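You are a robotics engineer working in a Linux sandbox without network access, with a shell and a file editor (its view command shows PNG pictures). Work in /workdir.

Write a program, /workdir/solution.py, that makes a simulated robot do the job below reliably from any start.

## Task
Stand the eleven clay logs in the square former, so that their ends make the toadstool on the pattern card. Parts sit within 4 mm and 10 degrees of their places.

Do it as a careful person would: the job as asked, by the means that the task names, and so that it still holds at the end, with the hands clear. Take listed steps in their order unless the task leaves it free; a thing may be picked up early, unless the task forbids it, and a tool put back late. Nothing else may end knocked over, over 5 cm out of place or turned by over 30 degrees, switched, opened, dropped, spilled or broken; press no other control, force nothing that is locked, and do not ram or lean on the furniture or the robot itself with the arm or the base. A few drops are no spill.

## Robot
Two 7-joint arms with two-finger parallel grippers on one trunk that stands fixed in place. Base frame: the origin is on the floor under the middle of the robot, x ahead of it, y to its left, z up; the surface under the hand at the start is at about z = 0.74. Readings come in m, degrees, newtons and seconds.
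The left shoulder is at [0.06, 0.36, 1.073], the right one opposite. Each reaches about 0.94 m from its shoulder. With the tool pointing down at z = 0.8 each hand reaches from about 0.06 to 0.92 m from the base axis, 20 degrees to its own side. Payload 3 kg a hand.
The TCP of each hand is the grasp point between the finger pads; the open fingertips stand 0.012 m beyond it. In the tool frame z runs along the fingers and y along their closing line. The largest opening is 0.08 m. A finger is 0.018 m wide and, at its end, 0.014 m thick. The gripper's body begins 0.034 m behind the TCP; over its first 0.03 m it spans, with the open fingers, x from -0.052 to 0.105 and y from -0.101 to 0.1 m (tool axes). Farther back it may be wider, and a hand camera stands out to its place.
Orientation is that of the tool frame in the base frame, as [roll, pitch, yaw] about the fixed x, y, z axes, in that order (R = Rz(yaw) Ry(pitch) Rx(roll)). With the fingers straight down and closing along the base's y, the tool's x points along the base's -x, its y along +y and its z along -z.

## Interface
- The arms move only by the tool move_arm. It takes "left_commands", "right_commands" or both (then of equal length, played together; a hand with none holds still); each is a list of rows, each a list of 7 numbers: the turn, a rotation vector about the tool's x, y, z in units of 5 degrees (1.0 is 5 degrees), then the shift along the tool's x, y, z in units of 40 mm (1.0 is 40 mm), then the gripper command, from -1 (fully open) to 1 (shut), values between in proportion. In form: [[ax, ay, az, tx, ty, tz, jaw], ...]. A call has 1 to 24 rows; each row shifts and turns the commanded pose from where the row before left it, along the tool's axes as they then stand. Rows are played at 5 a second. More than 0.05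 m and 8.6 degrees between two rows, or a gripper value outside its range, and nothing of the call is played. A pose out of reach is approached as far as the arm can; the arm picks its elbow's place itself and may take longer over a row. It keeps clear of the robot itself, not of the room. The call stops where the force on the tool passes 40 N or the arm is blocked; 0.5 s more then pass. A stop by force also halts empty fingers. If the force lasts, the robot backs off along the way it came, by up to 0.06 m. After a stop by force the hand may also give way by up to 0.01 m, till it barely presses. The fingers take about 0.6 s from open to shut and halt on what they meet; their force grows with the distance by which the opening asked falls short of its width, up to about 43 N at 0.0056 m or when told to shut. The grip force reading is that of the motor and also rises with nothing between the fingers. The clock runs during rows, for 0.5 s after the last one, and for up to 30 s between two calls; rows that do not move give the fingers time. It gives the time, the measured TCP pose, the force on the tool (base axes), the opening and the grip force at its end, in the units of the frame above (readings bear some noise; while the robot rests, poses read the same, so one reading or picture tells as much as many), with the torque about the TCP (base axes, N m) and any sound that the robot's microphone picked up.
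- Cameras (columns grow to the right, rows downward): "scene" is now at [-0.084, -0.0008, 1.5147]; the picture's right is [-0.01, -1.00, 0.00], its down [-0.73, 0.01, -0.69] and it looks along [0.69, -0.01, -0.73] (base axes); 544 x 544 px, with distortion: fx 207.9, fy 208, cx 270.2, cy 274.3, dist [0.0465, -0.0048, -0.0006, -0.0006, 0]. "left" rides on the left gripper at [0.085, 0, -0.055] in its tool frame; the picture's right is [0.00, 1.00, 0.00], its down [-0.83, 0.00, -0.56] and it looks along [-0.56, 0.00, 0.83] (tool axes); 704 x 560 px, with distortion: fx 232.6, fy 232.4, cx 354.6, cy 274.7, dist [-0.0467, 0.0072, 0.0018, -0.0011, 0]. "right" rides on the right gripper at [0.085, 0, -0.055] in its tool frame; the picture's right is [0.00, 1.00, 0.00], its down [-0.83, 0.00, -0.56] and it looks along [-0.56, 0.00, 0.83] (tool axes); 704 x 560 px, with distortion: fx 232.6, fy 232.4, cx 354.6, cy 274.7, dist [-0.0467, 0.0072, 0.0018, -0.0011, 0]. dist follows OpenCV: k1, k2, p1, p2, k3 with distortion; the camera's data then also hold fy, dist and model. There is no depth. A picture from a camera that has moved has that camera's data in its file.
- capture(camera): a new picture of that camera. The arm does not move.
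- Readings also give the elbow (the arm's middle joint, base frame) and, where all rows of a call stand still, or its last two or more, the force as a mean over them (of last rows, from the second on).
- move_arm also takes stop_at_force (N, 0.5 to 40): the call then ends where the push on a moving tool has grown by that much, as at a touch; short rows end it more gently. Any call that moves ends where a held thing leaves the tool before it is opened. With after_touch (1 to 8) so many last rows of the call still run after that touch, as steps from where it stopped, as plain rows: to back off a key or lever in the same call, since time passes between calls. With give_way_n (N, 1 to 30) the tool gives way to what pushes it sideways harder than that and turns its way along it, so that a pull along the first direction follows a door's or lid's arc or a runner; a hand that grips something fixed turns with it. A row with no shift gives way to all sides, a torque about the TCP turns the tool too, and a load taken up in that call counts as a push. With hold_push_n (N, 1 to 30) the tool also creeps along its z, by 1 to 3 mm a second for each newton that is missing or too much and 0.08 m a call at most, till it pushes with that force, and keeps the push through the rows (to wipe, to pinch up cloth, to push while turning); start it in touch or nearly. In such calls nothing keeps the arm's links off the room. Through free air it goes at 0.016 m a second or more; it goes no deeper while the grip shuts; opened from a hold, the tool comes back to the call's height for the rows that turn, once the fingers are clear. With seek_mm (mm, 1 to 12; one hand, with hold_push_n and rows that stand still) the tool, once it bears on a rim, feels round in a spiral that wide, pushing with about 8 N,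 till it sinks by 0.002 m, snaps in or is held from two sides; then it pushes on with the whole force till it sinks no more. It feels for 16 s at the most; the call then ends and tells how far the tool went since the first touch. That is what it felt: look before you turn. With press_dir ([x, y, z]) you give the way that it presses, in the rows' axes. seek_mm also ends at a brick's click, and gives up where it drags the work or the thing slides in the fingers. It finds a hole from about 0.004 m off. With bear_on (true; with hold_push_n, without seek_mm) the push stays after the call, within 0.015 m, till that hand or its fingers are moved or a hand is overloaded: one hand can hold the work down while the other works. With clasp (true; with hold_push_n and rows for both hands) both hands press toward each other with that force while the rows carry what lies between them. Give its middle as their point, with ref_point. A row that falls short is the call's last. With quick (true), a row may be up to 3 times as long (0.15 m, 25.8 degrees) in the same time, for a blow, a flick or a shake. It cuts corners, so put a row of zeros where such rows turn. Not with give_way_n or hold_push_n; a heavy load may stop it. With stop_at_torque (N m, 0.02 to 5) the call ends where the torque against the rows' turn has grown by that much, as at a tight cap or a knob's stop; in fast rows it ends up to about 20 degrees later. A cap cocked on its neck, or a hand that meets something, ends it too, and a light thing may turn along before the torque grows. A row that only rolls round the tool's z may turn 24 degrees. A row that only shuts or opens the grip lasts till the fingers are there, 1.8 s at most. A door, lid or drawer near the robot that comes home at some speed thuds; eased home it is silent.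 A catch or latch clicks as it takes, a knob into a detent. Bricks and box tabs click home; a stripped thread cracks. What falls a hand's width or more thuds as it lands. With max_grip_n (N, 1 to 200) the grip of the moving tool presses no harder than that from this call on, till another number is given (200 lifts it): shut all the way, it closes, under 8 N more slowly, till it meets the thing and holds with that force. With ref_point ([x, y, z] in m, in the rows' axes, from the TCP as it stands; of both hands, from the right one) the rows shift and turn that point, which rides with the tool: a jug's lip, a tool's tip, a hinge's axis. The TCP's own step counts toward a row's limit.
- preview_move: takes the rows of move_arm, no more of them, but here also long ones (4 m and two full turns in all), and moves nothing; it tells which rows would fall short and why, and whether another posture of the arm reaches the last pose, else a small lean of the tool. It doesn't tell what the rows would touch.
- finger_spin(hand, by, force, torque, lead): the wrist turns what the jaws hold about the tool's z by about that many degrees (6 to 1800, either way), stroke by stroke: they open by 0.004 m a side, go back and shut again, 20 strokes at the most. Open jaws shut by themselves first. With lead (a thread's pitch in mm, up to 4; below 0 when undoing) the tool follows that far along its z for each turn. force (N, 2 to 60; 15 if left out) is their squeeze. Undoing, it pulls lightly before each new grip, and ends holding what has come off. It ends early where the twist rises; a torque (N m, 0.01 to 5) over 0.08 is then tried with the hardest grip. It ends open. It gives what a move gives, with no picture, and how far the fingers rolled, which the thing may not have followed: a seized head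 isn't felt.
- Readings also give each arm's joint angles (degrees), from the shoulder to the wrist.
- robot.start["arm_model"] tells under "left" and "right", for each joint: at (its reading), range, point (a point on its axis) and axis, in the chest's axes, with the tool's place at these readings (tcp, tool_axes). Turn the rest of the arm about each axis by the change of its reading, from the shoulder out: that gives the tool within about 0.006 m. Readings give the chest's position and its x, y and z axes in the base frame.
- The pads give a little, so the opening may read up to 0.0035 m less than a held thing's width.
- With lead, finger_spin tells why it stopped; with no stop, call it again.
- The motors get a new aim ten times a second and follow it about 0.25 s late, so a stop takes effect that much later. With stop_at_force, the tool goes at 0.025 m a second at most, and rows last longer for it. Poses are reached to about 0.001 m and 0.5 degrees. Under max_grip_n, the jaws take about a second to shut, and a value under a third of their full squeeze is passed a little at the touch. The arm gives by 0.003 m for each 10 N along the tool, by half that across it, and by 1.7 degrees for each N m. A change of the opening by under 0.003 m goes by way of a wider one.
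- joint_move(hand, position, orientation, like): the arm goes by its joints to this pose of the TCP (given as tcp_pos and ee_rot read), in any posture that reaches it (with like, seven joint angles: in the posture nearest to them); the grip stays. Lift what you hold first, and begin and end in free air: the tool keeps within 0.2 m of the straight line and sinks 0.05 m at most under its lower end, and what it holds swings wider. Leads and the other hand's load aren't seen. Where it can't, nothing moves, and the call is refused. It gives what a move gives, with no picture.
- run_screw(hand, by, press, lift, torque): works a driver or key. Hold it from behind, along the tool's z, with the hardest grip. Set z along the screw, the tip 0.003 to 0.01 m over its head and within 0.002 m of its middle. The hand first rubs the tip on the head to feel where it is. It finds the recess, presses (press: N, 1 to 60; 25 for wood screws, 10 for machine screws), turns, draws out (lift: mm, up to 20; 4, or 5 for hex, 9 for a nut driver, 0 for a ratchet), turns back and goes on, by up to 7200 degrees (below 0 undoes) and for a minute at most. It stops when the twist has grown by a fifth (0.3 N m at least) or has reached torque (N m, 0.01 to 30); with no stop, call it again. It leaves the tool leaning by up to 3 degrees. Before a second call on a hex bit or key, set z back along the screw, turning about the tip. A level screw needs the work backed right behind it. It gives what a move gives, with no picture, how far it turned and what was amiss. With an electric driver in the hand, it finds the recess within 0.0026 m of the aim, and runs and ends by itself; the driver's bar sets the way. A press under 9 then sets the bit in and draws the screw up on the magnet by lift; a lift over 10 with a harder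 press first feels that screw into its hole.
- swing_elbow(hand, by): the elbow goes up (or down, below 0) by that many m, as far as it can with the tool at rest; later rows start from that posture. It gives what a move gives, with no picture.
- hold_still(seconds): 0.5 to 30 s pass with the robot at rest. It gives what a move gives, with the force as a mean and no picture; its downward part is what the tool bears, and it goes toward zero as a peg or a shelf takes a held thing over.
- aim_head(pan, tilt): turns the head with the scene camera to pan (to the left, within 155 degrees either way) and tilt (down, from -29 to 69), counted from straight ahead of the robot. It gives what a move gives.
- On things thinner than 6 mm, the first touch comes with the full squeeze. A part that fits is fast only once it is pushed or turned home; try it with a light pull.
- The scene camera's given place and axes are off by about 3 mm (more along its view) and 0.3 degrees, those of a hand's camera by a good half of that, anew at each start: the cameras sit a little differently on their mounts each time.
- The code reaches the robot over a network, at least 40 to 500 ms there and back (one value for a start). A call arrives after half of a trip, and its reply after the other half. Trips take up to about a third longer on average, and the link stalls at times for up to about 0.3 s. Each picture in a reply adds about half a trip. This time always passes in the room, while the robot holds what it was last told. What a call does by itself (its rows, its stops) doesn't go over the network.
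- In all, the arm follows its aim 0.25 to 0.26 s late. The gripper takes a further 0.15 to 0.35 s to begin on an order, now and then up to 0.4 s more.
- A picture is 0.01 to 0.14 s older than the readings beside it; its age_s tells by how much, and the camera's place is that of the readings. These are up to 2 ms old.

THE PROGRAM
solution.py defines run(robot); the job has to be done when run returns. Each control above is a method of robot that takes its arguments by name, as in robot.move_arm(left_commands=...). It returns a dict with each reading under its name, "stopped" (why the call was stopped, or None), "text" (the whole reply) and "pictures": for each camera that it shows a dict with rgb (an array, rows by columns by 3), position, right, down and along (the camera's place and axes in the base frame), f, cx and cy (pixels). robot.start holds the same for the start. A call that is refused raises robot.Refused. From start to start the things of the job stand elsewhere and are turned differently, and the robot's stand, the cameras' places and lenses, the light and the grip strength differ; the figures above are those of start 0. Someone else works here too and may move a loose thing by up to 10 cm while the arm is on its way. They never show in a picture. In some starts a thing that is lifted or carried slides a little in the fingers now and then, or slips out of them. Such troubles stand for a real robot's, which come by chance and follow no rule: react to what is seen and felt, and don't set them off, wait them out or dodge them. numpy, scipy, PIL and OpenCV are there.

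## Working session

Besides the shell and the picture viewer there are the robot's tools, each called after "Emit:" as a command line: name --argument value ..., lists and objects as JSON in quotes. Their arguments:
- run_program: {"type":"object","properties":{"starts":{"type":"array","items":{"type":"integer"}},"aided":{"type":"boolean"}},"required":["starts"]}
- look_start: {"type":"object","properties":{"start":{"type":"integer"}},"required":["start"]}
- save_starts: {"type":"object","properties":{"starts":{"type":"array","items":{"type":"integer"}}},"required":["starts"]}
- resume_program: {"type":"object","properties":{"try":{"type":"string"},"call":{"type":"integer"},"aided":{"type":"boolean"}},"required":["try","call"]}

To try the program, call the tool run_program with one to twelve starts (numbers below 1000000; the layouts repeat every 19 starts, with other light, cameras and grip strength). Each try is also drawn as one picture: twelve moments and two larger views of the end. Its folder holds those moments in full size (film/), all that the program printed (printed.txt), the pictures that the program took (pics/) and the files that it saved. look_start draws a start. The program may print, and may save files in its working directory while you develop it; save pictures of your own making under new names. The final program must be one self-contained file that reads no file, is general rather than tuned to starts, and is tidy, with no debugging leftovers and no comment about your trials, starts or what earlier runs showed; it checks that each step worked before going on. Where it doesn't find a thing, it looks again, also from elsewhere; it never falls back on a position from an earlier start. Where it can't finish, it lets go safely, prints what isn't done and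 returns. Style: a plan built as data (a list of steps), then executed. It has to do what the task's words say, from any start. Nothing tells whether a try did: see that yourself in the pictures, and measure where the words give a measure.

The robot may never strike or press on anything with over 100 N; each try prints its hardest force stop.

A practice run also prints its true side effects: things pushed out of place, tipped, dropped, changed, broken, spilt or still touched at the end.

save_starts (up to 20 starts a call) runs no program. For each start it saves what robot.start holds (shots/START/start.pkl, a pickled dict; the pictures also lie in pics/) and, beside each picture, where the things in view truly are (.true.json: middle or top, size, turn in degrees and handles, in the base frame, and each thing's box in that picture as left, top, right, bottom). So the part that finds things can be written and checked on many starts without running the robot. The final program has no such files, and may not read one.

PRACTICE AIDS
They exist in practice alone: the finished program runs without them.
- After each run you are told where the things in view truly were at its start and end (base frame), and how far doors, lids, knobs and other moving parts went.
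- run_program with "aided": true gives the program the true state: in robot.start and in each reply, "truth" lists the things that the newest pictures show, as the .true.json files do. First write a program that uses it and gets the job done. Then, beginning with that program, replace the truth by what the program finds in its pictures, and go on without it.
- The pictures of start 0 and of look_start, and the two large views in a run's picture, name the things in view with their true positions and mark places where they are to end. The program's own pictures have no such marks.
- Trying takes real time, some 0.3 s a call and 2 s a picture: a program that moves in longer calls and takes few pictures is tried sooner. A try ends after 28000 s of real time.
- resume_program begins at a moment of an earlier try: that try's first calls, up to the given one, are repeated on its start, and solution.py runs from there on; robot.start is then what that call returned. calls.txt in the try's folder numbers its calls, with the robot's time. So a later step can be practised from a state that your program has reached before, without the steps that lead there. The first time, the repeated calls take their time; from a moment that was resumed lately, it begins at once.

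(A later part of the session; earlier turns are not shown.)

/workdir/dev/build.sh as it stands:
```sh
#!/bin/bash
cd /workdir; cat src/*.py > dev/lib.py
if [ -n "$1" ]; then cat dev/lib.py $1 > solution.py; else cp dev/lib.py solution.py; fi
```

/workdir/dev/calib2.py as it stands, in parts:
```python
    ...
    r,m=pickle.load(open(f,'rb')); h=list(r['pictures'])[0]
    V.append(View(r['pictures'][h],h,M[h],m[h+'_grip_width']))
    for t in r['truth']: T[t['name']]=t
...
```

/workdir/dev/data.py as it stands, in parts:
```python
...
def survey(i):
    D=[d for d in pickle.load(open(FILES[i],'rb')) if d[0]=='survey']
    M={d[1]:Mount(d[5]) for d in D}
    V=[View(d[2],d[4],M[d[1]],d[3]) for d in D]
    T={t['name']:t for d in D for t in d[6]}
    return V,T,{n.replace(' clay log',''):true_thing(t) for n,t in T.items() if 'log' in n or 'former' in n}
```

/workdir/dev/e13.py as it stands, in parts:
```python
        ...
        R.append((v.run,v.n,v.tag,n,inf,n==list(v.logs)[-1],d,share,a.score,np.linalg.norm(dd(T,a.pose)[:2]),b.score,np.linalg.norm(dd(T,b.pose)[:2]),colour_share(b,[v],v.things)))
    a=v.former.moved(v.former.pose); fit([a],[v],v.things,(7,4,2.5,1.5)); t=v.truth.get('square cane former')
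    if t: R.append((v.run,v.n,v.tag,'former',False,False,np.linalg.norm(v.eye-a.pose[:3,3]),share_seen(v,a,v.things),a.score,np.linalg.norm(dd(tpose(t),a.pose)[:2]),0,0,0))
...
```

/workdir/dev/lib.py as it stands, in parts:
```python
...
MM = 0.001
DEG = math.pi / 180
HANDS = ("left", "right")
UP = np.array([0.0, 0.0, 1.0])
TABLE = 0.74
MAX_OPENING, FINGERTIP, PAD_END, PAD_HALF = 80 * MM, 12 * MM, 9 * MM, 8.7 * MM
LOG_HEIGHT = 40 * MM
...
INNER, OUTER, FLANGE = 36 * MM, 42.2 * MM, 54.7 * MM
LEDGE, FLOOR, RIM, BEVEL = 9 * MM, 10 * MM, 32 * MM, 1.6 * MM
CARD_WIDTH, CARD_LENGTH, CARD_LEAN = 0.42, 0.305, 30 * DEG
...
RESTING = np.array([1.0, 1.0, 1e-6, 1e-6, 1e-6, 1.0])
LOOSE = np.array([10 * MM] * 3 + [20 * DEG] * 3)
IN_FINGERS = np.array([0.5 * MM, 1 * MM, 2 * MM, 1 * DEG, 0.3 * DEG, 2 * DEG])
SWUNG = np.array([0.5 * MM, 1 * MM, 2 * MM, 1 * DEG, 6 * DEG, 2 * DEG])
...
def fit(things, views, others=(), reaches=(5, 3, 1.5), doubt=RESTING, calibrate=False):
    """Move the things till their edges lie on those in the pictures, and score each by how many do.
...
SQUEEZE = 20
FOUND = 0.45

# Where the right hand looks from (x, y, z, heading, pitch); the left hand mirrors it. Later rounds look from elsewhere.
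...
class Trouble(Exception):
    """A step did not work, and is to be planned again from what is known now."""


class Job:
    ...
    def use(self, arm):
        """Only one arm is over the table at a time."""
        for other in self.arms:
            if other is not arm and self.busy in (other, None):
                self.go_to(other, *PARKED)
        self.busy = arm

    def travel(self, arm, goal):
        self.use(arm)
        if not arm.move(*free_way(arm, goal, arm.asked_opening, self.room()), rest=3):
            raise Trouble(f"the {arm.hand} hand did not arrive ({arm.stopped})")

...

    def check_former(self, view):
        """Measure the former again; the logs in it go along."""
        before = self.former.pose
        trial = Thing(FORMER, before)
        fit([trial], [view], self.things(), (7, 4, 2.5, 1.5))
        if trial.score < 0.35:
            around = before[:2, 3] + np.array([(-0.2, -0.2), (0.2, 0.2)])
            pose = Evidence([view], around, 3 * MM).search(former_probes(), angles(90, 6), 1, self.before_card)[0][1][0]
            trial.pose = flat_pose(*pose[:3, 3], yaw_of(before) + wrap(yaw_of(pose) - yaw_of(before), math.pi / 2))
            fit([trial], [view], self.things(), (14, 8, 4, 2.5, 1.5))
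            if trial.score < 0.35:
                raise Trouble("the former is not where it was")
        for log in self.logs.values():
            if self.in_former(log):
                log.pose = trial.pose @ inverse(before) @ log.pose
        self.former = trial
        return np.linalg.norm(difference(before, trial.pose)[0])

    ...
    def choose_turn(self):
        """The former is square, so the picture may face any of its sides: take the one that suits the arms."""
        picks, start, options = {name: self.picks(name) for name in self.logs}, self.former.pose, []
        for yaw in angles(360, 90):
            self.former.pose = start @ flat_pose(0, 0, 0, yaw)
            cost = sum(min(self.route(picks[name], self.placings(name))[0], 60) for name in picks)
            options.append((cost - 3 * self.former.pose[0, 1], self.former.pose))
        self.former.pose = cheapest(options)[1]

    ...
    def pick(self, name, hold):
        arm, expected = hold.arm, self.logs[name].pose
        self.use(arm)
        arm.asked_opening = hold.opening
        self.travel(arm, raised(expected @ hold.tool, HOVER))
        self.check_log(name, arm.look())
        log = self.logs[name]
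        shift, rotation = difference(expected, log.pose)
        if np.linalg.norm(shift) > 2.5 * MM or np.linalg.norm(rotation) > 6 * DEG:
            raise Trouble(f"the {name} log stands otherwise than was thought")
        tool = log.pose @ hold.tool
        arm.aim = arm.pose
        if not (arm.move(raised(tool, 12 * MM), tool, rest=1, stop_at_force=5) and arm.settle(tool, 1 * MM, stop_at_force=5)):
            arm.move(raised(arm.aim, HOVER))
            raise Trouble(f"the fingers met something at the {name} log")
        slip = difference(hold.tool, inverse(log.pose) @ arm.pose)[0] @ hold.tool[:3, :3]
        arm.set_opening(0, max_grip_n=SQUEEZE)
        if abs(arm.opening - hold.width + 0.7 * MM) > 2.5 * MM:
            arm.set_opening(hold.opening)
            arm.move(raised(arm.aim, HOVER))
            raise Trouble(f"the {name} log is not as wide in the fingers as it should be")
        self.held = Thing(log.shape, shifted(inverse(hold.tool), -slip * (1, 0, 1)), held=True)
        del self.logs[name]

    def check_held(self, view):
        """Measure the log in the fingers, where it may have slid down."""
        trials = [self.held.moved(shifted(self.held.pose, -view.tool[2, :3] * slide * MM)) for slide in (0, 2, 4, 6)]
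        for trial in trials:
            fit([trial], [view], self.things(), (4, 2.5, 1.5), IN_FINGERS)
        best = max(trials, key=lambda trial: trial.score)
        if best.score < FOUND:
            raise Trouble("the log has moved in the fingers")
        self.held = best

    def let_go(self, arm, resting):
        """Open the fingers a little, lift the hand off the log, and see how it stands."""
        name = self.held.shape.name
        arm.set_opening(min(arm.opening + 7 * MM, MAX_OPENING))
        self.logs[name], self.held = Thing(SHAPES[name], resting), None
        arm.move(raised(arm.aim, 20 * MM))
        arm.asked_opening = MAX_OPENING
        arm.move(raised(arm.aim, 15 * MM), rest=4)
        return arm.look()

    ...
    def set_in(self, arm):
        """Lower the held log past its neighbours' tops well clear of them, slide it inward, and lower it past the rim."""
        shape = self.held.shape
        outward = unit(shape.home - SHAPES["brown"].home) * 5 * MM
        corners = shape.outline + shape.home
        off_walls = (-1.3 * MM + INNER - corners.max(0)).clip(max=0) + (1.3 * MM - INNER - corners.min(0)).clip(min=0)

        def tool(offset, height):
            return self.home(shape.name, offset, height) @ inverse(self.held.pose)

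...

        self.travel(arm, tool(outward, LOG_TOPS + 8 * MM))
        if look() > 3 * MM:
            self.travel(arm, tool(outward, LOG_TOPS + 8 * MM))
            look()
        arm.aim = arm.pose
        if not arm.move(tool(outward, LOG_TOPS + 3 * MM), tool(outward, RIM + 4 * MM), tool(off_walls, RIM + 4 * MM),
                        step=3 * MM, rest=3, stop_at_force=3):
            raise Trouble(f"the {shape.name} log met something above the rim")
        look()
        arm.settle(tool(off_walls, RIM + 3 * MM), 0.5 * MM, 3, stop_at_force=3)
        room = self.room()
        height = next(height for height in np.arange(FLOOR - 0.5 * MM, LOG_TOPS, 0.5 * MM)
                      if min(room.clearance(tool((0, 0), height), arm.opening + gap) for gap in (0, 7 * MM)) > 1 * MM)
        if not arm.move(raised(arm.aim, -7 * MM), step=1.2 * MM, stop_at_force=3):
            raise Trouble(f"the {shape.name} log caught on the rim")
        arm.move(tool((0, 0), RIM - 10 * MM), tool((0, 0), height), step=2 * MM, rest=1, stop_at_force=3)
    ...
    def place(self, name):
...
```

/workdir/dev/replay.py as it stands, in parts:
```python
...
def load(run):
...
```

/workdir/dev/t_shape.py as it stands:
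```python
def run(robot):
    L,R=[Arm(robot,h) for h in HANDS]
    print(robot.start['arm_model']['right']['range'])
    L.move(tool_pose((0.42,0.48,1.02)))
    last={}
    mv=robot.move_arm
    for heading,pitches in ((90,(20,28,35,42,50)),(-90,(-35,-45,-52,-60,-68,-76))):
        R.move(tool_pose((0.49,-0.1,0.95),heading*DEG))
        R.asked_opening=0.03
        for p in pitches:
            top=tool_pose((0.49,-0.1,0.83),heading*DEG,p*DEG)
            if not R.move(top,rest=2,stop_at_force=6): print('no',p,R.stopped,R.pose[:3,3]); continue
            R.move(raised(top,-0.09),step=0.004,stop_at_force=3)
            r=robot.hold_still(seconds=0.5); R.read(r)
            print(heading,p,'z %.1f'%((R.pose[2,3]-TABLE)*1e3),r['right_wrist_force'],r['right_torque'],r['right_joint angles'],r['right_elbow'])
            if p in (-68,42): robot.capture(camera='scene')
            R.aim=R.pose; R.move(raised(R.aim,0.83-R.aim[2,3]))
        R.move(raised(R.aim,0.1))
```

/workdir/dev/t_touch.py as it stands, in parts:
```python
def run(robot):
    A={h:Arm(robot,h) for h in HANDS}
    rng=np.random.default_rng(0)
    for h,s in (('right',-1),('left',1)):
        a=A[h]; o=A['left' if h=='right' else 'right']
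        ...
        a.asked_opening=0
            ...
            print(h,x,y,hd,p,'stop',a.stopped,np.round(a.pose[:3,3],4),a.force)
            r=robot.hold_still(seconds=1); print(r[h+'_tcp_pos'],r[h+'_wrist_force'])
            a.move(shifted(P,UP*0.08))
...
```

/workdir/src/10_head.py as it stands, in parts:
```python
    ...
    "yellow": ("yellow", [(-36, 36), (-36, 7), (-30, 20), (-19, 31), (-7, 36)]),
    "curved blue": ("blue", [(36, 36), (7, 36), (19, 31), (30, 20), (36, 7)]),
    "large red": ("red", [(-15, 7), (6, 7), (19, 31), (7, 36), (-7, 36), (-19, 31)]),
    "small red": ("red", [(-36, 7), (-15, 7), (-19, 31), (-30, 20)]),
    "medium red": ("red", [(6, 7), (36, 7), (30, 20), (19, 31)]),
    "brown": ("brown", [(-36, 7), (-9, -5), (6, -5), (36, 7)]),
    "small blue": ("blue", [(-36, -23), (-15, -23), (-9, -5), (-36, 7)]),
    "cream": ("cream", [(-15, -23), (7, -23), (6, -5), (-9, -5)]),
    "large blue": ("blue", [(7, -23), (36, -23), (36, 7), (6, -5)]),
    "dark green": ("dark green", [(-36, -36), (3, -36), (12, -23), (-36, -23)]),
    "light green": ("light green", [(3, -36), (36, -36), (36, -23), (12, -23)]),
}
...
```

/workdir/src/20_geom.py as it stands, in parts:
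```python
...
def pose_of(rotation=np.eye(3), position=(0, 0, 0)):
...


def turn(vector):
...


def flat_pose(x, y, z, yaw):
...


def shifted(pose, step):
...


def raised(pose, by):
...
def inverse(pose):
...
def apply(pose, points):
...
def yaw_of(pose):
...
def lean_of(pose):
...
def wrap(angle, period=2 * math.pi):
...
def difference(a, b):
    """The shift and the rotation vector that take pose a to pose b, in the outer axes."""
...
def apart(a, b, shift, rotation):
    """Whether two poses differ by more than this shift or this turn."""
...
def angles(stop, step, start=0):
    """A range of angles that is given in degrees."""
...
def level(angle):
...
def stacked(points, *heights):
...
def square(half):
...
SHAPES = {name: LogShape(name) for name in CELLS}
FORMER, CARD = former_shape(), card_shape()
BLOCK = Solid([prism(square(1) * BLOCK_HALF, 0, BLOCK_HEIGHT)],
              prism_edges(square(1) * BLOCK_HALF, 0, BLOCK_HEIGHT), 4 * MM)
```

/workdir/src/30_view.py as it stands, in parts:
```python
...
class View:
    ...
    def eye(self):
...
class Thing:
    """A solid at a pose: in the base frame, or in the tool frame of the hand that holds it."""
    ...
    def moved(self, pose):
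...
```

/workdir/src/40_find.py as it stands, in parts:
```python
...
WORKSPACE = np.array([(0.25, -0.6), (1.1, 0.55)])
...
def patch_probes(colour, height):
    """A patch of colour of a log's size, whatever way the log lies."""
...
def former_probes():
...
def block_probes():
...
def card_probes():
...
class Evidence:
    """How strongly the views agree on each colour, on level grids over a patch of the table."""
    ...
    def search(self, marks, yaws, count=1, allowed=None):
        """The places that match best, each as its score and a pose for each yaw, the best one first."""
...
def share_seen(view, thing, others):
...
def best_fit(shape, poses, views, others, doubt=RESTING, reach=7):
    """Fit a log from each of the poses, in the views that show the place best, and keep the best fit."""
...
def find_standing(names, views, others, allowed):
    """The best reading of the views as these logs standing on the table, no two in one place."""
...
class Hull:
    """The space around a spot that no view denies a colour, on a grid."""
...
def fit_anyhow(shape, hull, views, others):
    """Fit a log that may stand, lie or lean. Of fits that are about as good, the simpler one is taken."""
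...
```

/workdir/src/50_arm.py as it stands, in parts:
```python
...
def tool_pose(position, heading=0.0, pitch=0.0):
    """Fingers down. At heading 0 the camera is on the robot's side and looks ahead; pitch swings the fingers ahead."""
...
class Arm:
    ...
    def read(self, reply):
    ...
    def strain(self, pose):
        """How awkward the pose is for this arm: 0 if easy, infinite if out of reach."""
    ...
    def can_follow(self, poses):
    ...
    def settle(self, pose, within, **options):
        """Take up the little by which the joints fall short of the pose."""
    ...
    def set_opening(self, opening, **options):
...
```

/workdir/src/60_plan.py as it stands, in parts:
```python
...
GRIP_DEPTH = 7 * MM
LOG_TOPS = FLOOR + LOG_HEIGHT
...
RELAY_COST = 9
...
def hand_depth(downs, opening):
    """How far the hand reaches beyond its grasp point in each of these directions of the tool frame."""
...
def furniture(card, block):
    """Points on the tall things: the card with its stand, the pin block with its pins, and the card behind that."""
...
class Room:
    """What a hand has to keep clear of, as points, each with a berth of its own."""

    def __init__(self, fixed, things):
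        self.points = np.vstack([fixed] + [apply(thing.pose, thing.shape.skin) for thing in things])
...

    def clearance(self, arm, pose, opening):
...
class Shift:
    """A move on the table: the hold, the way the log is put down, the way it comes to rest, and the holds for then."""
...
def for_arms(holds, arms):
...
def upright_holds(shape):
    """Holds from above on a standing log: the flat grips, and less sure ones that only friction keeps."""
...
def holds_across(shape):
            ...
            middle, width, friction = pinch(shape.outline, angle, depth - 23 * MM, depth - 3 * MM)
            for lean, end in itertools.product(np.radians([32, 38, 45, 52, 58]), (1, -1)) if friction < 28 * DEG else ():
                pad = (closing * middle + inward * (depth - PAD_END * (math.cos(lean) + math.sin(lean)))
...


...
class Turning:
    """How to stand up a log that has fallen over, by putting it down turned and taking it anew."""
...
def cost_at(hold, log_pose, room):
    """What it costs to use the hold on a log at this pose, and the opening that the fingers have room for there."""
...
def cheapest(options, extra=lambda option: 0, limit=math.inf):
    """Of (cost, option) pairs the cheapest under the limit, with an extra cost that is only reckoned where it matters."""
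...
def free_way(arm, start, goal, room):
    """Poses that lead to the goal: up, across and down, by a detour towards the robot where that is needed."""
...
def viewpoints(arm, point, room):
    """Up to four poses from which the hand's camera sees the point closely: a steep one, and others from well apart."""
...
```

```bash
cd /workdir && sed -i 's/np.radians(\[32, 38, 45, 52, 58\])/np.radians([0, 16, 32, 38, 45, 52, 58])/' src/60_plan.py && cat > src/70_job.py <<'E'


# ---------------------------------------------------------------- what is known, and how it is found out

FOUND = 0.45

# Where the right hand looks from (x, y, z, heading, pitch); the left hand mirrors it. Each round looks from elsewhere.
LOOKOUTS = [
    [(0.52, -0.33, 1.0, 0, 0), (0.58, -0.19, 0.94, -40, -15), (0.64, -0.10, 0.93, 60, -20), (0.56, -0.08, 0.96, 5, 10)],
    [(0.46, -0.25, 0.97, -30, -20), (0.44, -0.08, 0.96, 30, -20), (0.62, -0.02, 0.96, -20, -10), (0.64, -0.24, 0.97, 15, -15)],
]
PARKED = (0.42, -0.48, 1.02, 0, 0)


class Trouble(Exception):
    """A step did not work, and is to be planned again from what is known now."""


def stands(log):
    return lean_of(log.pose) < 6 * DEG


def middle_of(log):
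    return apply(log.pose, UP * LOG_HEIGHT / 2)


class Bench:
    """The things on the table, as far as the hands' cameras have shown them."""

    def __init__(self, robot):
        self.arms = [Arm(robot, hand) for hand in HANDS]
        self.rounds = itertools.cycle(LOOKOUTS)
        self.card = self.furniture = self.former = self.busy = self.holder = self.held = None
        self.logs, self.lost = {}, {}
        self.facing_chosen = False

    def home(self, name, offset=(0, 0), height=FLOOR):
        return self.former.pose @ flat_pose(*(SHAPES[name].home + offset), height, 0)

    def over_former(self, log):
        return np.abs(apply(inverse(self.former.pose), middle_of(log))[:2]).max() < OUTER

    def near_home(self, name, shift, rotation):
        return name in self.logs and not apart(self.home(name), self.logs[name].pose, shift, rotation)

    def in_cell(self, name):
        return self.near_home(name, 6 * MM, 15 * DEG) and self.logs[name].pose[2, 3] < TABLE + FLOOR + 2.5 * MM

    def strays(self):
        return [name for name, log in self.logs.items() if self.over_former(log) and not self.in_cell(name)]

    def things(self):
        return [thing for thing in (self.former, self.held, *self.logs.values()) if thing]

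    def room(self, without=None):
        return Room(self.furniture, [self.former] + [log for name, log in self.logs.items() if name != without])

    def before_card(self, points):
        behind, aside = np.moveaxis((points - self.card.pose[:2, 3]) @ self.card.pose[:2, :2], -1, 0)
        return behind < np.where(np.abs(aside) < CARD_WIDTH / 2, 0, 0.1)

    def forget(self, name):
        if name in self.logs:
            self.lost[name] = self.logs.pop(name)

    # Moving the hands

    def move(self, arm, *poses, **options):
        reached = arm.move(*poses, **options)
        if self.held and self.holder.opening < self.held.shape.thinnest * 0.1 + 0.8 * MM:
            log, self.held = self.held, None
            self.lost[log.shape.name] = Thing(log.shape, self.holder.pose @ log.pose)
            raise Trouble(f"the {log.shape.name} log slipped out of the fingers")
        return reached

    def go_to(self, arm, x, y, z, heading, pitch):
        goal = tool_pose((x, -arm.side * y, z), -arm.side * heading * DEG, pitch * DEG)
        return self.move(arm, *(free_way(arm, arm.aim, goal, self.room()) if self.former else [goal]), rest=3)

    def use(self, arm):
        """Only one arm is over the table at a time."""
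        for other in self.arms:
            if other is not arm and self.busy in (other, None) and not self.go_to(other, *PARKED):
                raise Trouble(f"the {other.hand} hand did not get out of the way")
        self.busy = arm

    def travel(self, arm, goal):
        self.use(arm)
        if not self.move(arm, *free_way(arm, arm.aim, goal, self.room()), rest=3):
            raise Trouble(f"the {arm.hand} hand did not arrive ({arm.stopped})")

    def open_unless_holding(self, arm):
        if not (self.held and arm is self.holder):
            arm.asked_opening = MAX_OPENING

    # Looking

    def look_around(self):
        views, lookouts = [], next(self.rounds)
        for arm in sorted(self.arms, key=lambda arm: arm is not self.busy):
            self.use(arm)
            self.open_unless_holding(arm)
            for lookout in lookouts:
                self.go_to(arm, *lookout)
                views.append(arm.look())
        return views

    def look_at(self, spot):
        """Close views of a spot on the table from several sides; what is known there is measured again."""
        point, room, views = np.r_[spot[:2], TABLE + 25 * MM], self.room(), []
        options = [(arm, viewpoints(arm, point, room)) for arm in self.arms]
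        arm, poses = max(options, key=lambda pair: np.std([pose[:2, 3] for pose in pair[1]] or [0], axis=0).sum()
                         + 0.01 * (pair[0] is self.busy) + 0.05 * pair[0].side * spot[1])
        self.use(arm)
        for pose in poses:
            self.open_unless_holding(arm)
            self.move(arm, *free_way(arm, arm.aim, pose, room), rest=3)
            views.append(arm.look())
        self.review(views)
        return views

    def survey(self):
        views = self.look_around()
        evidence = Evidence(views, WORKSPACE, 4 * MM)
        card_match, card_poses = evidence.search(card_probes(), angles(13, 2, -12))[0]
        if card_match < 0.6:
            raise Trouble("the pattern card is not to be seen")
        self.card = Thing(CARD, card_poses[0])
        block_match, block_poses = evidence.search(block_probes(), angles(180, 10))[0]
        block = Thing(BLOCK, block_poses[0])
        former = Thing(FORMER, evidence.search(former_probes(), angles(90, 7.5), 1, self.before_card)[0][1][0])
        fit([self.card, block, former], views, (), (12, 8, 5, 3))
        fit([former], views, (), (5, 3, 1.5), calibrate=True)
        if former.score < 0.35:
            raise Trouble("the former is not to be seen")
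        self.former, self.furniture = former, furniture(self.card, block if block_match > 0.45 else None)
        for names in (["yellow", "brown", "cream", "dark green", "light green"], list(SHAPES)):
            self.logs = find_standing(names, views, [former], self.before_card)
            fit(self.things(), views, (), (6, 4, 2.5, 1.5), calibrate=True)
        for name, shape in SHAPES.items():
            if self.logs.setdefault(name, Thing(shape, former.pose)).score < 0.5:
                self.forget(name)

    def search_former(self, views, area):
        before = self.former.pose
        pose = Evidence(views, area, 3.5 * MM).search(former_probes(), angles(90, 6), 1, self.before_card)[0][1][0]
        trial = Thing(FORMER, flat_pose(*pose[:3, 3], yaw_of(before) + wrap(yaw_of(pose) - yaw_of(before), math.pi / 2)))
        fit([trial], views, [self.held] if self.held else [], (14, 8, 4, 2.5, 1.5))
        return trial

    def check_former(self, views):
        """Measure the former again, and look for it if it is gone; the logs in it go along."""
        before, found = self.former.pose, Thing(FORMER, self.former.pose)
        fit([found], views, self.things(), (7, 4, 2.5, 1.5))
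        if found.score < FOUND:
            around = before[:2, 3] + np.array([(-0.2, -0.2), (0.2, 0.2)])
            found = max(found, self.search_former(views, around), key=lambda thing: thing.score)
        left_the_spot = found.score < 0.35
        if left_the_spot:
            found = self.search_former(self.look_around(), WORKSPACE)
            if found.score < 0.35:
                raise Trouble("the former is not to be seen")
        inside = [log for log in (*self.logs.values(), *self.lost.values()) if self.over_former(log)]
        for log in inside:
            log.pose = found.pose @ inverse(before) @ log.pose
        self.former = found
        if left_the_spot or apart(before, found.pose, 6 * MM, 6 * DEG):
            self.facing_chosen &= bool(inside)
            raise Trouble("the former has been moved")

    def measure(self, log, views, closely):
        """The log as the views show it, about where it was; closely, or when in doubt, with other guesses too."""
        doubt, reach, guesses = LOOSE, 7, []
        if stands(log) and self.over_former(log):
            doubt, reach = SEATED if len(views) == 1 else WEDGED, 4
            steps = [*stacked(square(2.2 * MM), 0), *(UP * rise * MM for rise in (-8, -4, 4, 8, 13, 22) if len(views) > 1)]
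            guesses = [shifted(log.pose, step) for step in steps]
        elif abs(apply(log.pose, log.shape.corners)[:, 2].min() - TABLE) < 0.01 * MM:
            doubt, guesses = RESTING, [log.pose @ flat_pose(0, 0, 0, yaw) for yaw in angles(360, 30, 30) if stands(log)]
        found = best_fit(log.shape, [log.pose], views, self.things(), doubt, reach)
        if guesses and (closely or found.score < 0.6):
            other = best_fit(log.shape, guesses, views, self.things(), doubt, reach)
            found = other if other.score > found.score + 0.02 else found
        return found

    def review(self, views, closely=None):
        """Measure again what the views show well, and forget the logs that are not where they were."""
        def shown(thing):
            near = [view for view in views if np.linalg.norm(view.eye - thing.pose[:3, 3]) < 0.3]
            return sum(share_seen(view, thing, self.things()) for view in near) > 0.3

        if shown(self.former):
            self.check_former(views)
        for name, log in list(self.logs.items()):
            if name == closely or shown(log):
                found = self.measure(log, views, name == closely)
                if found.score < (0.3 if len(views) == 1 and self.over_former(log) else FOUND):
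                    self.forget(name)
                else:
                    self.logs[name] = found

    def identify(self, colour, spot, views):
        """Tells whether a lost log of this colour is at the spot, in whatever way it has come to lie."""
        lost = [log for log in self.lost.values() if log.shape.colour == colour]
        fits = [self.measure(log, views, True) for log in lost
                if stands(log) and self.over_former(log) and np.linalg.norm(log.pose[:2, 3] - spot[:2]) < FLANGE]
        if all(log.score < 0.6 for log in fits):
            hull = Hull(colour, spot, views, self.things())
            fits += [fit_anyhow(log.shape, hull, views, self.things()) for log in lost if hull.strength > 0.15]
        for log in sorted(fits, key=lambda log: -log.score):
            if log.score > FOUND and all(other.shape.gaps(other.pose, middle_of(log)[None]) > 0 for other in self.logs.values()):
                self.logs[log.shape.name] = log
                del self.lost[log.shape.name]
                return True
        return False

    def patches(self, colour, views, last):
        """Spots where the views show the colour and no known log explains it, the likeliest first."""
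        def allowed(points):
            unexplained = [np.linalg.norm(points - middle_of(log)[:2], axis=-1) > 20 * MM
                           for log in self.logs.values() if log.shape.colour == colour]
            return np.all([self.before_card(points), np.abs(points[..., 1] - self.card.pose[1, 3]) < 0.47, *unexplained], axis=0)

        evidence, spots = Evidence(views, WORKSPACE, 4 * MM), []
        places = [(match, poses[0][:2, 3]) for height in (8 * MM, 24 * MM)
                  for match, poses in evidence.search(patch_probes(colour, height), [0], 5, allowed) if match > 0.25]
        for _, spot in sorted(places, key=lambda place: 2 * np.linalg.norm(place[1] - last) - place[0]):
            if all(np.linalg.norm(spot - other) > 30 * MM for other in spots):
                spots.append(spot)
        return spots[:3]

    def find_lost(self):
        """Look for a lost log where it was last, then around there, then all over the table."""
        name, log = next(iter(self.lost.items()))
        colour, last = log.shape.colour, self.former.pose[:2, 3] if self.over_former(log) else middle_of(log)[:2]
        views = self.look_at(last)
        if self.identify(colour, last, views):
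            return
        for look in (lambda: views, self.look_around):
            if any(self.identify(colour, spot, self.look_at(spot)) for spot in self.patches(colour, look(), last)):
                return
        raise Trouble(f"the {name} log is not to be seen")

    def check_held(self, view):
        """Measure the log in the fingers, where it may have slid or swung. Tells whether it has not swung."""
        def best(swings, doubt):
            pads = pose_of(position=UP * PAD_END)
            trials = [self.held.moved(shifted(pads @ pose_of(turn((0, swing, 0))) @ inverse(pads) @ self.held.pose,
                                              -view.tool[2, :3] * slide * MM)) for swing in swings for slide in (0, 2, 4, 6)]
            for trial in trials:
                fit([trial], [view], self.things(), (4, 2.5, 1.5), doubt)
            return max(trials, key=lambda trial: trial.score)

        straight, swung = best([0], IN_FINGERS), best([-3 * DEG, 3 * DEG], SWUNG)
        found = swung if swung.score > straight.score + 0.05 else straight
        self.held = found if found.score > FOUND else self.held.moved(self.held.pose)
        return found is straight
E
cat > src/80_work.py <<'E'


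# ---------------------------------------------------------------- handling the logs

SQUEEZE = 20
UPRIGHT = np.eye(4)


def alike(one, other):
    return one.arm is other.arm and not apart(one.tool, other.tool, 6 * MM, 10 * DEG)


class Job(Bench):
    def __init__(self, robot):
        super().__init__(robot)
        self.holds = {name: for_arms(upright_holds(shape), self.arms) for name, shape in SHAPES.items()}
        self.turning = cache(lambda name: Turning(SHAPES[name], self.arms))
        self.failed = {name: [] for name in SHAPES}
        self.entries, self.presses = Counter(), Counter()
        self.shift = None
        self.approved = False

    # Choosing

    def room_to_pick(self, name):
        return self.room(without=name if stands(self.logs[name]) else None)

    def picking(self, name):
        """What each hold costs where the log is now. One that has failed on it costs more."""
        pose, room = self.logs[name].pose, self.room_to_pick(name)
        return cache(lambda hold: cost_at(hold, pose, room)[0] + 2 * sum(alike(hold, other) for other in self.failed[name]))

    def placing(self, name):
        pose, room = self.home(name, height=FLOOR + 8 * MM), Room(self.furniture, [self.former])
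        return cache(lambda hold: cost_at(hold, pose, room)[0] + 15 * (not hold.firm))

    def route(self, name):
        """The cost of the best way for a standing log into the former, its hold there, and whether that can pick it too."""
        holds, picking, placing = [(hold.cost, hold) for hold in self.holds[name]], self.picking(name), self.placing(name)
        placed, hold = cheapest(holds, placing)
        relayed = RELAY_COST + cheapest(holds, picking)[0] + placed
        cost, direct = cheapest(holds, lambda hold: picking(hold) + placing(hold), relayed)
        return (cost, direct, True) if cost < relayed else (relayed, hold, False)

    def choose_facing(self):
        """The former is square, so the picture may face any of its sides: take the one that suits the arms."""
        start, options = self.former.pose, []
        for yaw in angles(360, 90):
            self.former.pose = start @ flat_pose(0, 0, 0, yaw)
            cost = sum(min(self.route(name)[0], 60) for name, log in self.logs.items() if stands(log))
            options.append((cost - 3 * self.former.pose[0, 1], self.former.pose))
        self.former.pose, self.facing_chosen = cheapest(options)[1], True

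    def free_spot(self, shift, start, room):
        """A free place on the table where the hold can put the log down and a following one can take it up."""
        def way(spot):
            step, rotation = np.linalg.norm(difference(start, spot @ shift.put), axis=1)
            return shift.hold.arm.strain(spot @ shift.put @ shift.hold.tool) + 5 * step + 0.2 * rotation

        def use(spot):
            return (min((cost_at(hold, spot @ shift.rest, room)[0] for hold in shift.then), default=0)
                    + cost_at(shift.hold, spot @ shift.put, room)[0])

        places = itertools.product(np.arange(0.46, 0.73, 0.025), self.card.pose[1, 3] + np.arange(-0.18, 0.19, 0.03))
        spots = [flat_pose(*place, TABLE, yaw) for place in places
                 if np.linalg.norm(room.points[:, :2] - place, axis=1).min() > 0.06 for yaw in angles(360, 30)]
        return cheapest(((way(spot), spot) for spot in spots), use)[1]

    def entry(self, shape, gap):
        """The least offset from its place at which a log passes the logs in the former by this gap."""
        skins = [apply(log.pose, log.shape.skin) for log in self.logs.values() if self.over_former(log)]
        points = np.vstack([np.zeros(3), *skins])
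        offsets = [level(angle)[:2] * radius * MM for radius in range(17) for angle in angles(360, 15)]
        return min(offsets, key=lambda offset: 0.1 * np.linalg.norm(offset)
                   - min(shape.gaps(self.home(shape.name, offset), points).min(), gap))

    # Taking and letting go

    def pick(self, name, shift):
        hold, arm, expected = shift.hold, shift.hold.arm, self.logs[name].pose
        tool, self.approved = expected @ hold.tool, False
        self.use(arm)
        arm.asked_opening = cost_at(hold, expected, self.room_to_pick(name))[1]
        hover = max(25 * MM, TABLE + LOG_TOPS + 8 * MM - tool[2, 3] + hand_depth(-tool[2, :3], arm.asked_opening))
        self.failed[name].append(hold)
        self.travel(arm, raised(tool, hover))
        self.failed[name].pop()
        self.review([arm.look()], closely=name)
        if self.lost or apart(expected, self.logs[name].pose, 6 * MM, 10 * DEG):
            raise Trouble(f"the {next(iter(self.lost), name)} log is not as it was")
        log = self.logs[name]
        tool = log.pose @ hold.tool
        self.failed[name].append(hold)
        if self.room_to_pick(name).clearance(arm, tool, arm.asked_opening) < 0.5 * MM:
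            raise Trouble(f"the fingers have no room at the {name} log")
        if arm.move(raised(tool, hover - 13 * MM), tool, stop_at_force=5):
            arm.settle(tool, 1 * MM, stop_at_force=5)
        if apart(arm.pose, tool, 3 * MM, 3 * DEG):
            self.back_off(arm, name, f"the fingers met something at the {name} log")
        miss = difference(hold.tool, inverse(log.pose) @ arm.pose)[0] @ hold.tool[:3, :3]
        opening = arm.asked_opening
        arm.set_opening(0, max_grip_n=SQUEEZE)
        if not max(hold.width - 3.2 * MM if hold.firm else hold.width / 2, NOTHING) < arm.opening < hold.width + 2.5 * MM:
            arm.set_opening(opening)
            self.back_off(arm, name, f"the {name} log is not as wide in the fingers as it should be")
        self.failed[name].pop()
        del self.logs[name]
        self.held = Thing(log.shape, shifted(inverse(hold.tool), -miss * (1, 0, 1)), held=True)
        self.holder, self.shift = arm, shift

    def back_off(self, arm, name, why):
        arm.move(raised(arm.aim, 40 * MM))
        self.forget(name)
        raise Trouble(why)

    def let_go(self, resting):
        """Open the fingers a little, lift the hand off the log, and see how it stands."""
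        arm, name = self.holder, self.held.shape.name
        arm.set_opening(arm.opening + 7 * MM)
        self.logs[name], self.held = Thing(SHAPES[name], resting), None
        if self.shift.hold not in self.holds[name]:
            arm.move(raised(arm.aim, 50 * MM))
            return self.forget(name)
        arm.move(raised(arm.aim, 20 * MM), rest=0)
        arm.asked_opening = MAX_OPENING
        arm.move(raised(arm.aim, 15 * MM), rest=4)
        return self.review([arm.look()], closely=name)

    def put_down(self, spot):
        arm, put = self.holder, spot @ self.shift.put
        self.travel(arm, raised(put, LOG_TOPS) @ inverse(self.held.pose))
        self.check_held(arm.look())
        tool = put @ inverse(self.held.pose)
        if self.move(arm, raised(tool, 4 * MM), stop_at_force=4):
            self.move(arm, raised(tool, -3 * MM), step=1 * MM, stop_at_force=2)
        elif arm.pose[2, 3] > tool[2, 3] + 10 * MM:
            self.furniture = np.vstack([self.furniture, spot[:3, 3]])
            raise Trouble("something is in the way on the table")
        self.let_go(spot @ self.shift.rest)

    def put_aside(self):
        spot = self.free_spot(self.shift, self.holder.pose @ self.held.pose, self.room())
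        if spot is None:
            raise Trouble("there is no free place on the table")
        self.put_down(spot)

    def move_on_table(self, name, then=()):
        """Take a log and put it down in a free place, a step nearer to standing. Tells whether there was a way."""
        log, picking, room = self.logs[name], self.picking(name), self.room(without=name)
        shifts = ([(hold.cost, Shift(hold, UPRIGHT, UPRIGHT, then)) for hold in self.holds[name]] if stands(log)
                  else list(self.turning(name).shifts(log.pose)))
        for _ in range(12):
            shift = cheapest(shifts, lambda shift: picking(shift.hold))[1]
            if not shift:
                break
            hold, spot = shift.hold, self.free_spot(shift, log.pose, room)
            if spot is not None:
                take, put = log.pose @ hold.tool, spot @ shift.put @ hold.tool
                self.use(hold.arm)
                if hold.arm.can_follow(free_way(hold.arm, hold.arm.aim, take, room) + free_way(hold.arm, take, put, room)):
                    self.pick(name, shift)
                    self.put_down(spot)
                    return True
            shifts = [(cost, other) for cost, other in shifts if not alike(other.hold, hold)]
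        return False

    def make_room(self, names):
        """Move away the nearest log that crowds one of these."""
        points = np.vstack([apply(self.logs[name].pose, SHAPES[name].skin) for name in names])
        gaps = {name: log.shape.gaps(log.pose, points).min() for name, log in self.logs.items() if name not in names}
        if not any(self.move_on_table(name) for name in sorted(gaps, key=gaps.get) if gaps[name] < 35 * MM):
            raise Trouble(f"no grip reaches the {names[0]} log")

    # In the former

    def set_in(self):
        """Lower the held log past its neighbours' tops well clear of them, slide it inward, and lower it past the rim."""
        arm, shape, name = self.holder, self.held.shape, self.held.shape.name
        setbacks = min(self.entries[name], 2)
        self.entries[name] += 1
        entry = self.entry(shape, (5 + setbacks) * MM)
        corners, wall = shape.outline + shape.home, INNER - (1.2 + 0.3 * setbacks) * MM
        off_walls = (wall - corners.max(0)).clip(max=0) - (wall + corners.min(0)).clip(max=0)

        def tool(offset, height):
            return self.home(name, offset, height) @ inverse(self.held.pose)

        def look():
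            view = arm.look()
            straight = self.check_held(view)
            self.check_former([view])
            if self.held.score < FOUND or (not straight and setbacks < 2):
                raise Trouble(f"the {name} log has moved in the fingers")

        def lower(what, *poses, **options):
            if not self.move(arm, *poses, stop_at_force=3, **options):
                for other in [other for other, log in self.logs.items() if self.over_former(log)][-1:]:
                    self.forget(other)
                raise Trouble(f"the {name} log met {what}")

        self.travel(arm, tool(entry, LOG_TOPS + 8 * MM))
        look()
        lower("something above the rim", tool(entry, LOG_TOPS + 3 * MM), tool(entry, RIM + 4 * MM),
              tool(off_walls, RIM + 4 * MM), step=3 * MM, rest=3)
        look()
        lower("the rim", tool(off_walls, RIM + 3 * MM))
        arm.settle(tool(off_walls, RIM + 3 * MM), 0.7 * MM, stop_at_force=3)
        lower("the rim", tool(off_walls, RIM - 4 * MM), step=1.2 * MM, rest=0)
        room = self.room()
        height = next((height for height in np.arange(FLOOR - 0.5 * MM, RIM - 8 * MM, 0.5 * MM)
                       if all(room.clearance(arm, tool((0, 0), height), arm.opening + gap) > 1 * MM for gap in (0, 7 * MM))),
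                      RIM - 8 * MM)
        seat = tool((0, 0), height)
        self.move(arm, tool((0, 0), RIM - 8 * MM), seat, step=2 * MM, stop_at_force=3)
        if arm.pose[2, 3] > seat[2, 3] + 2.5 * MM:
            self.move(arm, seat, step=1.5 * MM, stop_at_force=8)
        self.let_go(self.home(name))
        if not self.near_home(name, 2.5 * MM, 6 * DEG) or self.logs[name].score < 0.55:
            self.forget(name)

    def press_home(self, name):
        """With shut fingertips on its top, press a log down to the floor and draw it towards its place."""
        self.presses[name] += 1
        self.approved = False
        pose, room = raised(self.logs[name].pose, GRIP_DEPTH), self.room()
        hold = cheapest(((hold.cost, replace(hold, width=0)) for hold in self.holds[name]),
                        lambda hold: cost_at(hold, raised(pose, 10 * MM), room)[0])[1]
        if not hold:
            raise Trouble(f"no hand reaches the top of the {name} log")
        arm, tool, seat = hold.arm, pose @ hold.tool, raised(self.home(name), GRIP_DEPTH) @ hold.tool
        self.use(arm)
        arm.asked_opening = 0
        self.travel(arm, raised(tool, 12 * MM))
        arm.move(raised(tool, seat[2, 3] - tool[2, 3] - 2 * MM), step=1.5 * MM, stop_at_force=10)
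        arm.move(shifted(arm.aim, (seat - tool)[:3, 3] * (1, 1, 0)), step=1 * MM, stop_at_force=12)
        arm.move(raised(arm.aim, 20 * MM))
        self.forget(name)

    # The steps of the plan

    def clear_former(self):
        strays = sorted(self.strays(), key=lambda name: -middle_of(self.logs[name])[2])
        if self.near_home(strays[0], RIM - FLOOR - 4 * MM, 12 * DEG) and self.presses[strays[0]] < 2:
            self.press_home(strays[0])
        elif not any(self.move_on_table(name) for name in strays):
            self.make_room(strays)

    def advance(self, name):
        """Put the log into the former if one hold can do it, or else make the next move on the way there."""
        _, hold, direct = self.route(name) if stands(self.logs[name]) else (0, None, False)
        if direct:
            self.pick(name, Shift(hold, UPRIGHT, UPRIGHT, [hold]))
            self.set_in()
        elif stands(self.logs[name]) and not hold:
            raise Trouble(f"no hand reaches the place of the {name} log")
        elif not self.move_on_table(name, [hold] if hold else []):
            self.make_room([name])

    def inspect(self):
        """Measure the whole picture from several sides, and press home a log that is out by much."""
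        self.look_at(self.former.pose[:2, 3])
        if self.lost or self.strays():
            return
        worst = max(SHAPES, key=lambda name: np.linalg.norm(difference(self.home(name), self.logs[name].pose)[0]))
        if not self.near_home(worst, 3.4 * MM, math.inf) and self.presses[worst] < 2:
            return self.press_home(worst)
        off = [name for name in SHAPES if not self.near_home(name, 4 * MM, 10 * DEG)]
        if off:
            raise Trouble("out of place: " + ", ".join(off))
        self.approved = True

    def withdraw(self):
        for arm in [self.busy] if self.busy else self.arms:
            self.open_unless_holding(arm)
            if not self.go_to(arm, *PARKED):
                raise Trouble(f"the {arm.hand} hand did not get clear")
        self.busy = None


# ---------------------------------------------------------------- the plan

# From the middle outward, so that each log has an open side to come in from.
ORDER = ["brown", "large red", "cream", "small red", "medium red", "small blue", "large blue",
         "dark green", "light green", "yellow", "curved blue"]


@dataclass(frozen=True)
class Step:
    aim: str
    done: Callable
    act: Callable
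    tries: int


def make_plan(job):
    return [
        Step("have no log in the fingers", lambda: not job.held, job.put_aside, 4),
        Step("find the card and the former", lambda: job.former is not None, job.survey, 4),
        Step("know where every log is", lambda: not job.lost, job.find_lost, 3),
        Step("choose the side that the picture faces", lambda: job.facing_chosen, job.choose_facing, 1),
        Step("have no stray log in the former", lambda: not job.strays(), job.clear_former, 4),
        *(Step(f"stand the {name} log in its place", partial(job.in_cell, name), partial(job.advance, name), 9) for name in ORDER),
        Step("check the finished picture", lambda: job.approved, job.inspect, 2),
        Step("take the hands clear", lambda: job.busy is None, job.withdraw, 3),
    ]


def execute(plan, refused, most_acts=150):
    """Work on the first step that is not done, so that what gets undone is done again, till a step has failed too often."""
    failures = Counter()
    for _ in range(most_acts):
        step = next((step for step in plan if not step.done()), None)
        if step is None or failures[step] == step.tries:
            break
        try:
            step.act()
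        except (Trouble, refused) as trouble:
            failures[step] += 1
            print(f"Trying to {step.aim}: {trouble}.")
        if step.done():
            failures[step] = 0


def run(robot):
    job = Job(robot)
    plan = make_plan(job)
    execute(plan, robot.Refused)
    execute([plan[0], plan[-1]], robot.Refused)
    undone = [step.aim for step in plan if not step.done()]
    print("Not done: " + "; ".join(undone) + "." if undone else "The toadstool stands in the former.")
E
python3 - <<'E'
p='/workdir/src/70_job.py'; s=open(p).read()
s=s.replace("self.holder.opening < self.held.shape.thinnest * 0.1 + 0.8 * MM","self.holder.opening < NOTHING")
s=s.replace("FOUND = 0.45\n","FOUND = 0.45  # the share of a thing's edges that the pictures have to bear out\nNOTHING = 1 * MM  # an opening of shut fingers with nothing between them\n")
open(p,'w').write(s)
E
cat > dev/t_log.py <<'E'

# ------------- development logging
import pickle, time, traceback, sys
LOG=[]; STATE={}; LINES=[]; _print=print
def print(*a):
    LINES.append(' '.join(map(str,a)))
    if a and str(a[0]).startswith(('Trying','!','Not done','The toad')): LINES[-1]='#%d '%STATE['spy'].n+LINES[-1]; _print(LINES[-1].replace('Trying to ','').replace('stand the ','').replace(' log in its place',''))
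def _true(t):
    if 'former' in t['name']: return flat_pose(*t['centre'][:2],TABLE,t['yaw']*DEG)
    s=SHAPES[t['name'][:-9]]; mid=(s.outline.max(0)+s.outline.min(0))/2
    return flat_pose(*t['centre'][:2],t['centre'][2]-0.02,t['yaw']*DEG)@flat_pose(-mid[0],-mid[1],0,0)
def _d(a,b,per=360):
    s,r=difference(a,b); s=s@a[:3,:3]; r=r@a[:3,:3]; r[2]=wrap(r[2],per*DEG)
    return '(%.1f %.1f %.1f|%.1f %.1f %.1f)'%(*(s*1e3),*(r/DEG))
class Spy:
    def __init__(s,robot): s.r=robot; s.start=robot.start; s.Refused=robot.Refused; s.n=0; s.truth={}
    def move_arm(s,**k):
        s.n+=1; r=s.r.move_arm(**k); h='left' if 'left_commands' in k else 'right'
        LOG.append(('move',s.n,h,r[h+'_tcp_pos'],r[h+'_ee_rot'],r[h+'_grip_width'],r[h+'_wrist_force'],r[h+'_torque'],r['stopped'],r['time'],r[h+'_joint angles']))
        snd=[l for l in r['text'].split('\n') if 'sound' in l or 'thud' in l]
        if r['stopped'] or snd: print('   #%d'%s.n,'STOP',str(r['stopped']).replace('the force on the tool changed by as much as was asked; the commanded pose now lies on the row\'s line, as far along as the tool got','touch'),r[h+'_tcp_pos'],r[h+'_wrist_force'],snd)
        return r
    def capture(s,**k):
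        s.n+=1; r=s.r.capture(**k); s.truth={t['name'].replace(' clay log',''):t for t in r.get('truth',[])}; return r
    def preview_move(s,**k):
        s.n+=1; r=s.r.preview_move(**k); print('   #%d preview'%s.n,len(list(k.values())[0]),r['text'][:400]); return r
def _wrap(cls,name,after=None,before=None):
    f=getattr(cls,name)
    def g(self,*a,**k):
        if before: before(self,*a,**k)
        r=f(self,*a,**k)
        if after: after(self,r,*a,**k)
        return r
    setattr(cls,name,g)
def _cmp(name,pose,per=360):
    t=STATE['spy'].truth.get(name)
    if not t: return ''
    if t['tilt']>8: return 'centre %s tilt %d vs %.0f'%(np.round((apply(pose,SHAPES[name].middle)-t['centre'])*1e3,1),t['tilt'],lean_of(pose)/DEG)
    return _d(_true(t),pose,per)+(' tilt%d'%t['tilt'] if t['tilt'] else '')
def _look(arm,view):
    job=STATE['job']; spy=STATE['spy']
    LOG.append(('look',spy.n,arm.hand,arm.pose,arm.opening,arm.mount.pose,arm.mount.stated,spy.truth,job.former and job.former.pose,job.held and (job.held.shape.name,job.held.pose),{n:l.pose for n,l in job.logs.items()},sys._getframe(2).f_code.co_name))
N=lambda:'#%d'%STATE['spy'].n
_wrap(Arm,'look',_look)
_wrap(Job,'__init__',lambda job,r,*a: STATE.update(job=job))
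_wrap(Job,'survey',lambda job,r,*a,**k: (LOG.append(('room',job.card.pose,job.furniture)),print(N(),'survey',[np.round(a.mount.pose[:3,3]*1e3,1).tolist() for a in job.arms],round(job.former.score,2),{n:round(float(l.score),2) for n,l in job.logs.items() if l.score<0.7},list(job.lost))))
def _pick0(job,name,shift):
    h=shift.hold; T=job.logs[name].pose@h.tool
    print(N(),'pick',name,h.arm.hand,'firm' if h.firm else 'rough','cost %.1f pitch %.0f roll %.0f'%(h.cost,math.asin(T[2,0])/DEG,math.asin(T[2,1])/DEG),'w %.1f'%(h.width*1e3),'closing',np.round(h.tool[:3,1],2),'put lean %.0f'%(lean_of(shift.put)/DEG),'put pitch %.0f'%(math.asin((shift.put@h.tool)[2,0])/DEG))
_wrap(Job,'pick',before=_pick0,after=lambda job,r,name,shift: print('   width %.1f'%(shift.hold.arm.opening*1e3),_d(inverse(shift.hold.tool),job.held.pose)))
_wrap(Job,'measure',lambda job,r,log,views,closely: (closely or r.score<0.5 or len(views)>1 and job.over_former(r)) and print('  ',N(),'measure',log.shape.name,len(views),'%.2f'%r.score,'err',_cmp(log.shape.name,r.pose),('at '+_d(job.home(log.shape.name),r.pose)) if job.over_former(r) else ''))
_wrap(Job,'forget',before=lambda job,name: print('  ',N(),'forget',name,sys._getframe(2).f_code.co_name))
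def _id0(job,*a): STATE['lost']=set(job.lost); STATE['t']=time.process_time()
_wrap(Job,'identify',lambda job,r,colour,spot,views: print(N(),'identify',colour,np.round(spot,3),len(views),r,'%.0fs'%(time.process_time()-STATE['t']),*['%s %.2f %s'%(n,job.logs[n].score,_cmp(n,job.logs[n].pose)) for n in STATE['lost']-set(job.lost)]),_id0)
_wrap(Job,'press_home',before=lambda job,name: print('! press',name,_d(job.home(name),job.logs[name].pose)))
def _held0(job,view,*a): STATE['h0']=job.held.pose
_wrap(Job,'check_held',lambda job,r,view,*a: print('  ',N(),'held %.2f'%job.held.score,'' if r else 'SWUNG','change',_d(STATE['h0'],job.held.pose),'err',_cmp(job.held.shape.name,view.tool@job.held.pose),'at',_d(job.home(job.held.shape.name),view.tool@job.held.pose)),_held0)
_wrap(Job,'check_former',lambda job,r,views: print('      former %.2f'%job.former.score,_cmp('square cane former',job.former.pose,90)))
def _after_set(job,r):
    T=STATE['spy'].truth
    print('      true:',*['%s %s%s'%(n[:7],_d(job.home(n),_true(T[n])).replace('.0','').replace(' 0 0','').replace('|0 0',''),'T%d'%T[n]['tilt'] if T[n]['tilt'] else '') for n,l in {**job.logs,**job.lost}.items() if job.over_former(l) and n in T])
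_wrap(Job,'set_in',_after_set)
_run=run
def run(robot):
    spy=STATE['spy']=Spy(robot)
    try: _run(spy)
    except Exception: traceback.print_exc(file=sys.stdout)
    finally:
        pickle.dump(LOG,open('log.pkl','wb')); open('log.txt','w').write('\n'.join(LINES)+'\n')
E
dev/build.sh dev/t_log.py && python3 -c "import solution" && cat > dev/e6.py <<'E'
import sys,time,types; sys.path.insert(0,'dev')
from data import *
import os
def mkjob(i):
    job=Job(types.SimpleNamespace(start=pickle.load(open(f'/workdir/shots/{i}/start.pkl','rb')))); f=f'/workdir/dev/room{i}.pkl'
    if not os.path.exists(f):
        V,T,G=survey(i); E=Evidence(V,WORKSPACE,4*MM)
        card=Thing(CARD,E.search(card_probes(),angles(13,2,-12))[0][1][0]); block=Thing(BLOCK,E.search(block_probes(),angles(180,10))[0][1][0]); fit([card,block],V,(),(12,8,5,3))
        if block.score<0.25: block.pose=flat_pose(0.672,-0.485,TABLE,0)
        pickle.dump((card.pose,block.pose,{n:t.pose for n,t in G.items()}),open(f,'wb'))
    c,b,G=pickle.load(open(f,'rb')); job.card=Thing(CARD,c); job.block=Thing(BLOCK,b)
    job.furniture=furniture(job.card,job.block)
    job.former=Thing(FORMER,G.pop('square cane former')); job.logs={n:Thing(SHAPES[n],p) for n,p in G.items()}
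    return job
def desc(h): return 'None' if h is None else f"{h.arm.hand[0]}{'' if h.firm else '~'}{round(math.degrees(math.asin(h.tool[2,0])))*1 or ''}"
if __name__=='__main__':
  for i in range(int(sys.argv[1]),19,2):
    job=mkjob(i); t0=time.time(); job.choose_facing(); t1=time.time(); out=[]
    for n in ORDER:
        c,h,d=job.route(n); s=f"{c:.0f}:{desc(h)}"+('' if d else 'R')
        if i<2: s+=str(np.round(job.entry(SHAPES[n],5*MM)*1e3))
        out.append(s); job.logs[n]=Thing(SHAPES[n],job.home(n))
    print(i,round(yaw_of(job.former.pose)/DEG)+90,*out,round(t1-t0),'s',flush=True)
E
export OMP_NUM_THREADS=1; python3 dev/e6.py 0 > /tmp/a.txt & python3 dev/e6.py 1; wait; cat /tmp/a.txt
```

```text
Traceback (most recent call last):
  File "/workdir/dev/e6.py", line 18, in <module>
    job=mkjob(i); t0=time.time(); job.choose_facing(); t1=time.time(); out=[]
  File "/workdir/dev/e6.py", line 5, in mkjob
    job=Job(types.SimpleNamespace(start=pickle.load(open(f'/workdir/shots/{i}/start.pkl','rb')))); f=f'/workdir/dev/room{i}.pkl'
  File "/workdir/dev/lib.py", line 1371, in __init__
    self.holds = {name: for_arms(upright_holds(shape), self.arms) for name, shape in SHAPES.items()}
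                                 ~~~~~~~~~~~~~^^^^^^^
  File "/workdir/dev/lib.py", line 972, in upright_holds
    grips += [(angle, left, 4 + cost, False)] * (cost < 4.5)
             ~~~~~~~~~~~~~~~~~~~~~~~~~~~~~~~~~^~~~~~~~~~~~~~
TypeError: can't multiply sequence by non-int of type 'numpy.bool'
Traceback (most recent call last):
  File "/workdir/dev/e6.py", line 18, in <module>
    job=mkjob(i); t0=time.time(); job.choose_facing(); t1=time.time(); out=[]
  File "/workdir/dev/e6.py", line 5, in mkjob
    job=Job(types.SimpleNamespace(start=pickle.load(open(f'/workdir/shots/{i}/start.pkl','rb')))); f=f'/workdir/dev/room{i}.pkl'
  File "/workdir/dev/lib.py", line 1371, in __init__
    self.holds = {name: for_arms(upright_holds(shape), self.arms) for name, shape in SHAPES.items()}
                                 ~~~~~~~~~~~~~^^^^^^^
  File "/workdir/dev/lib.py", line 972, in upright_holds
    grips += [(angle, left, 4 + cost, False)] * (cost < 4.5)
             ~~~~~~~~~~~~~~~~~~~~~~~~~~~~~~~~~^~~~~~~~~~~~~~
TypeError: can't multiply sequence by non-int of type 'numpy.bool'
```

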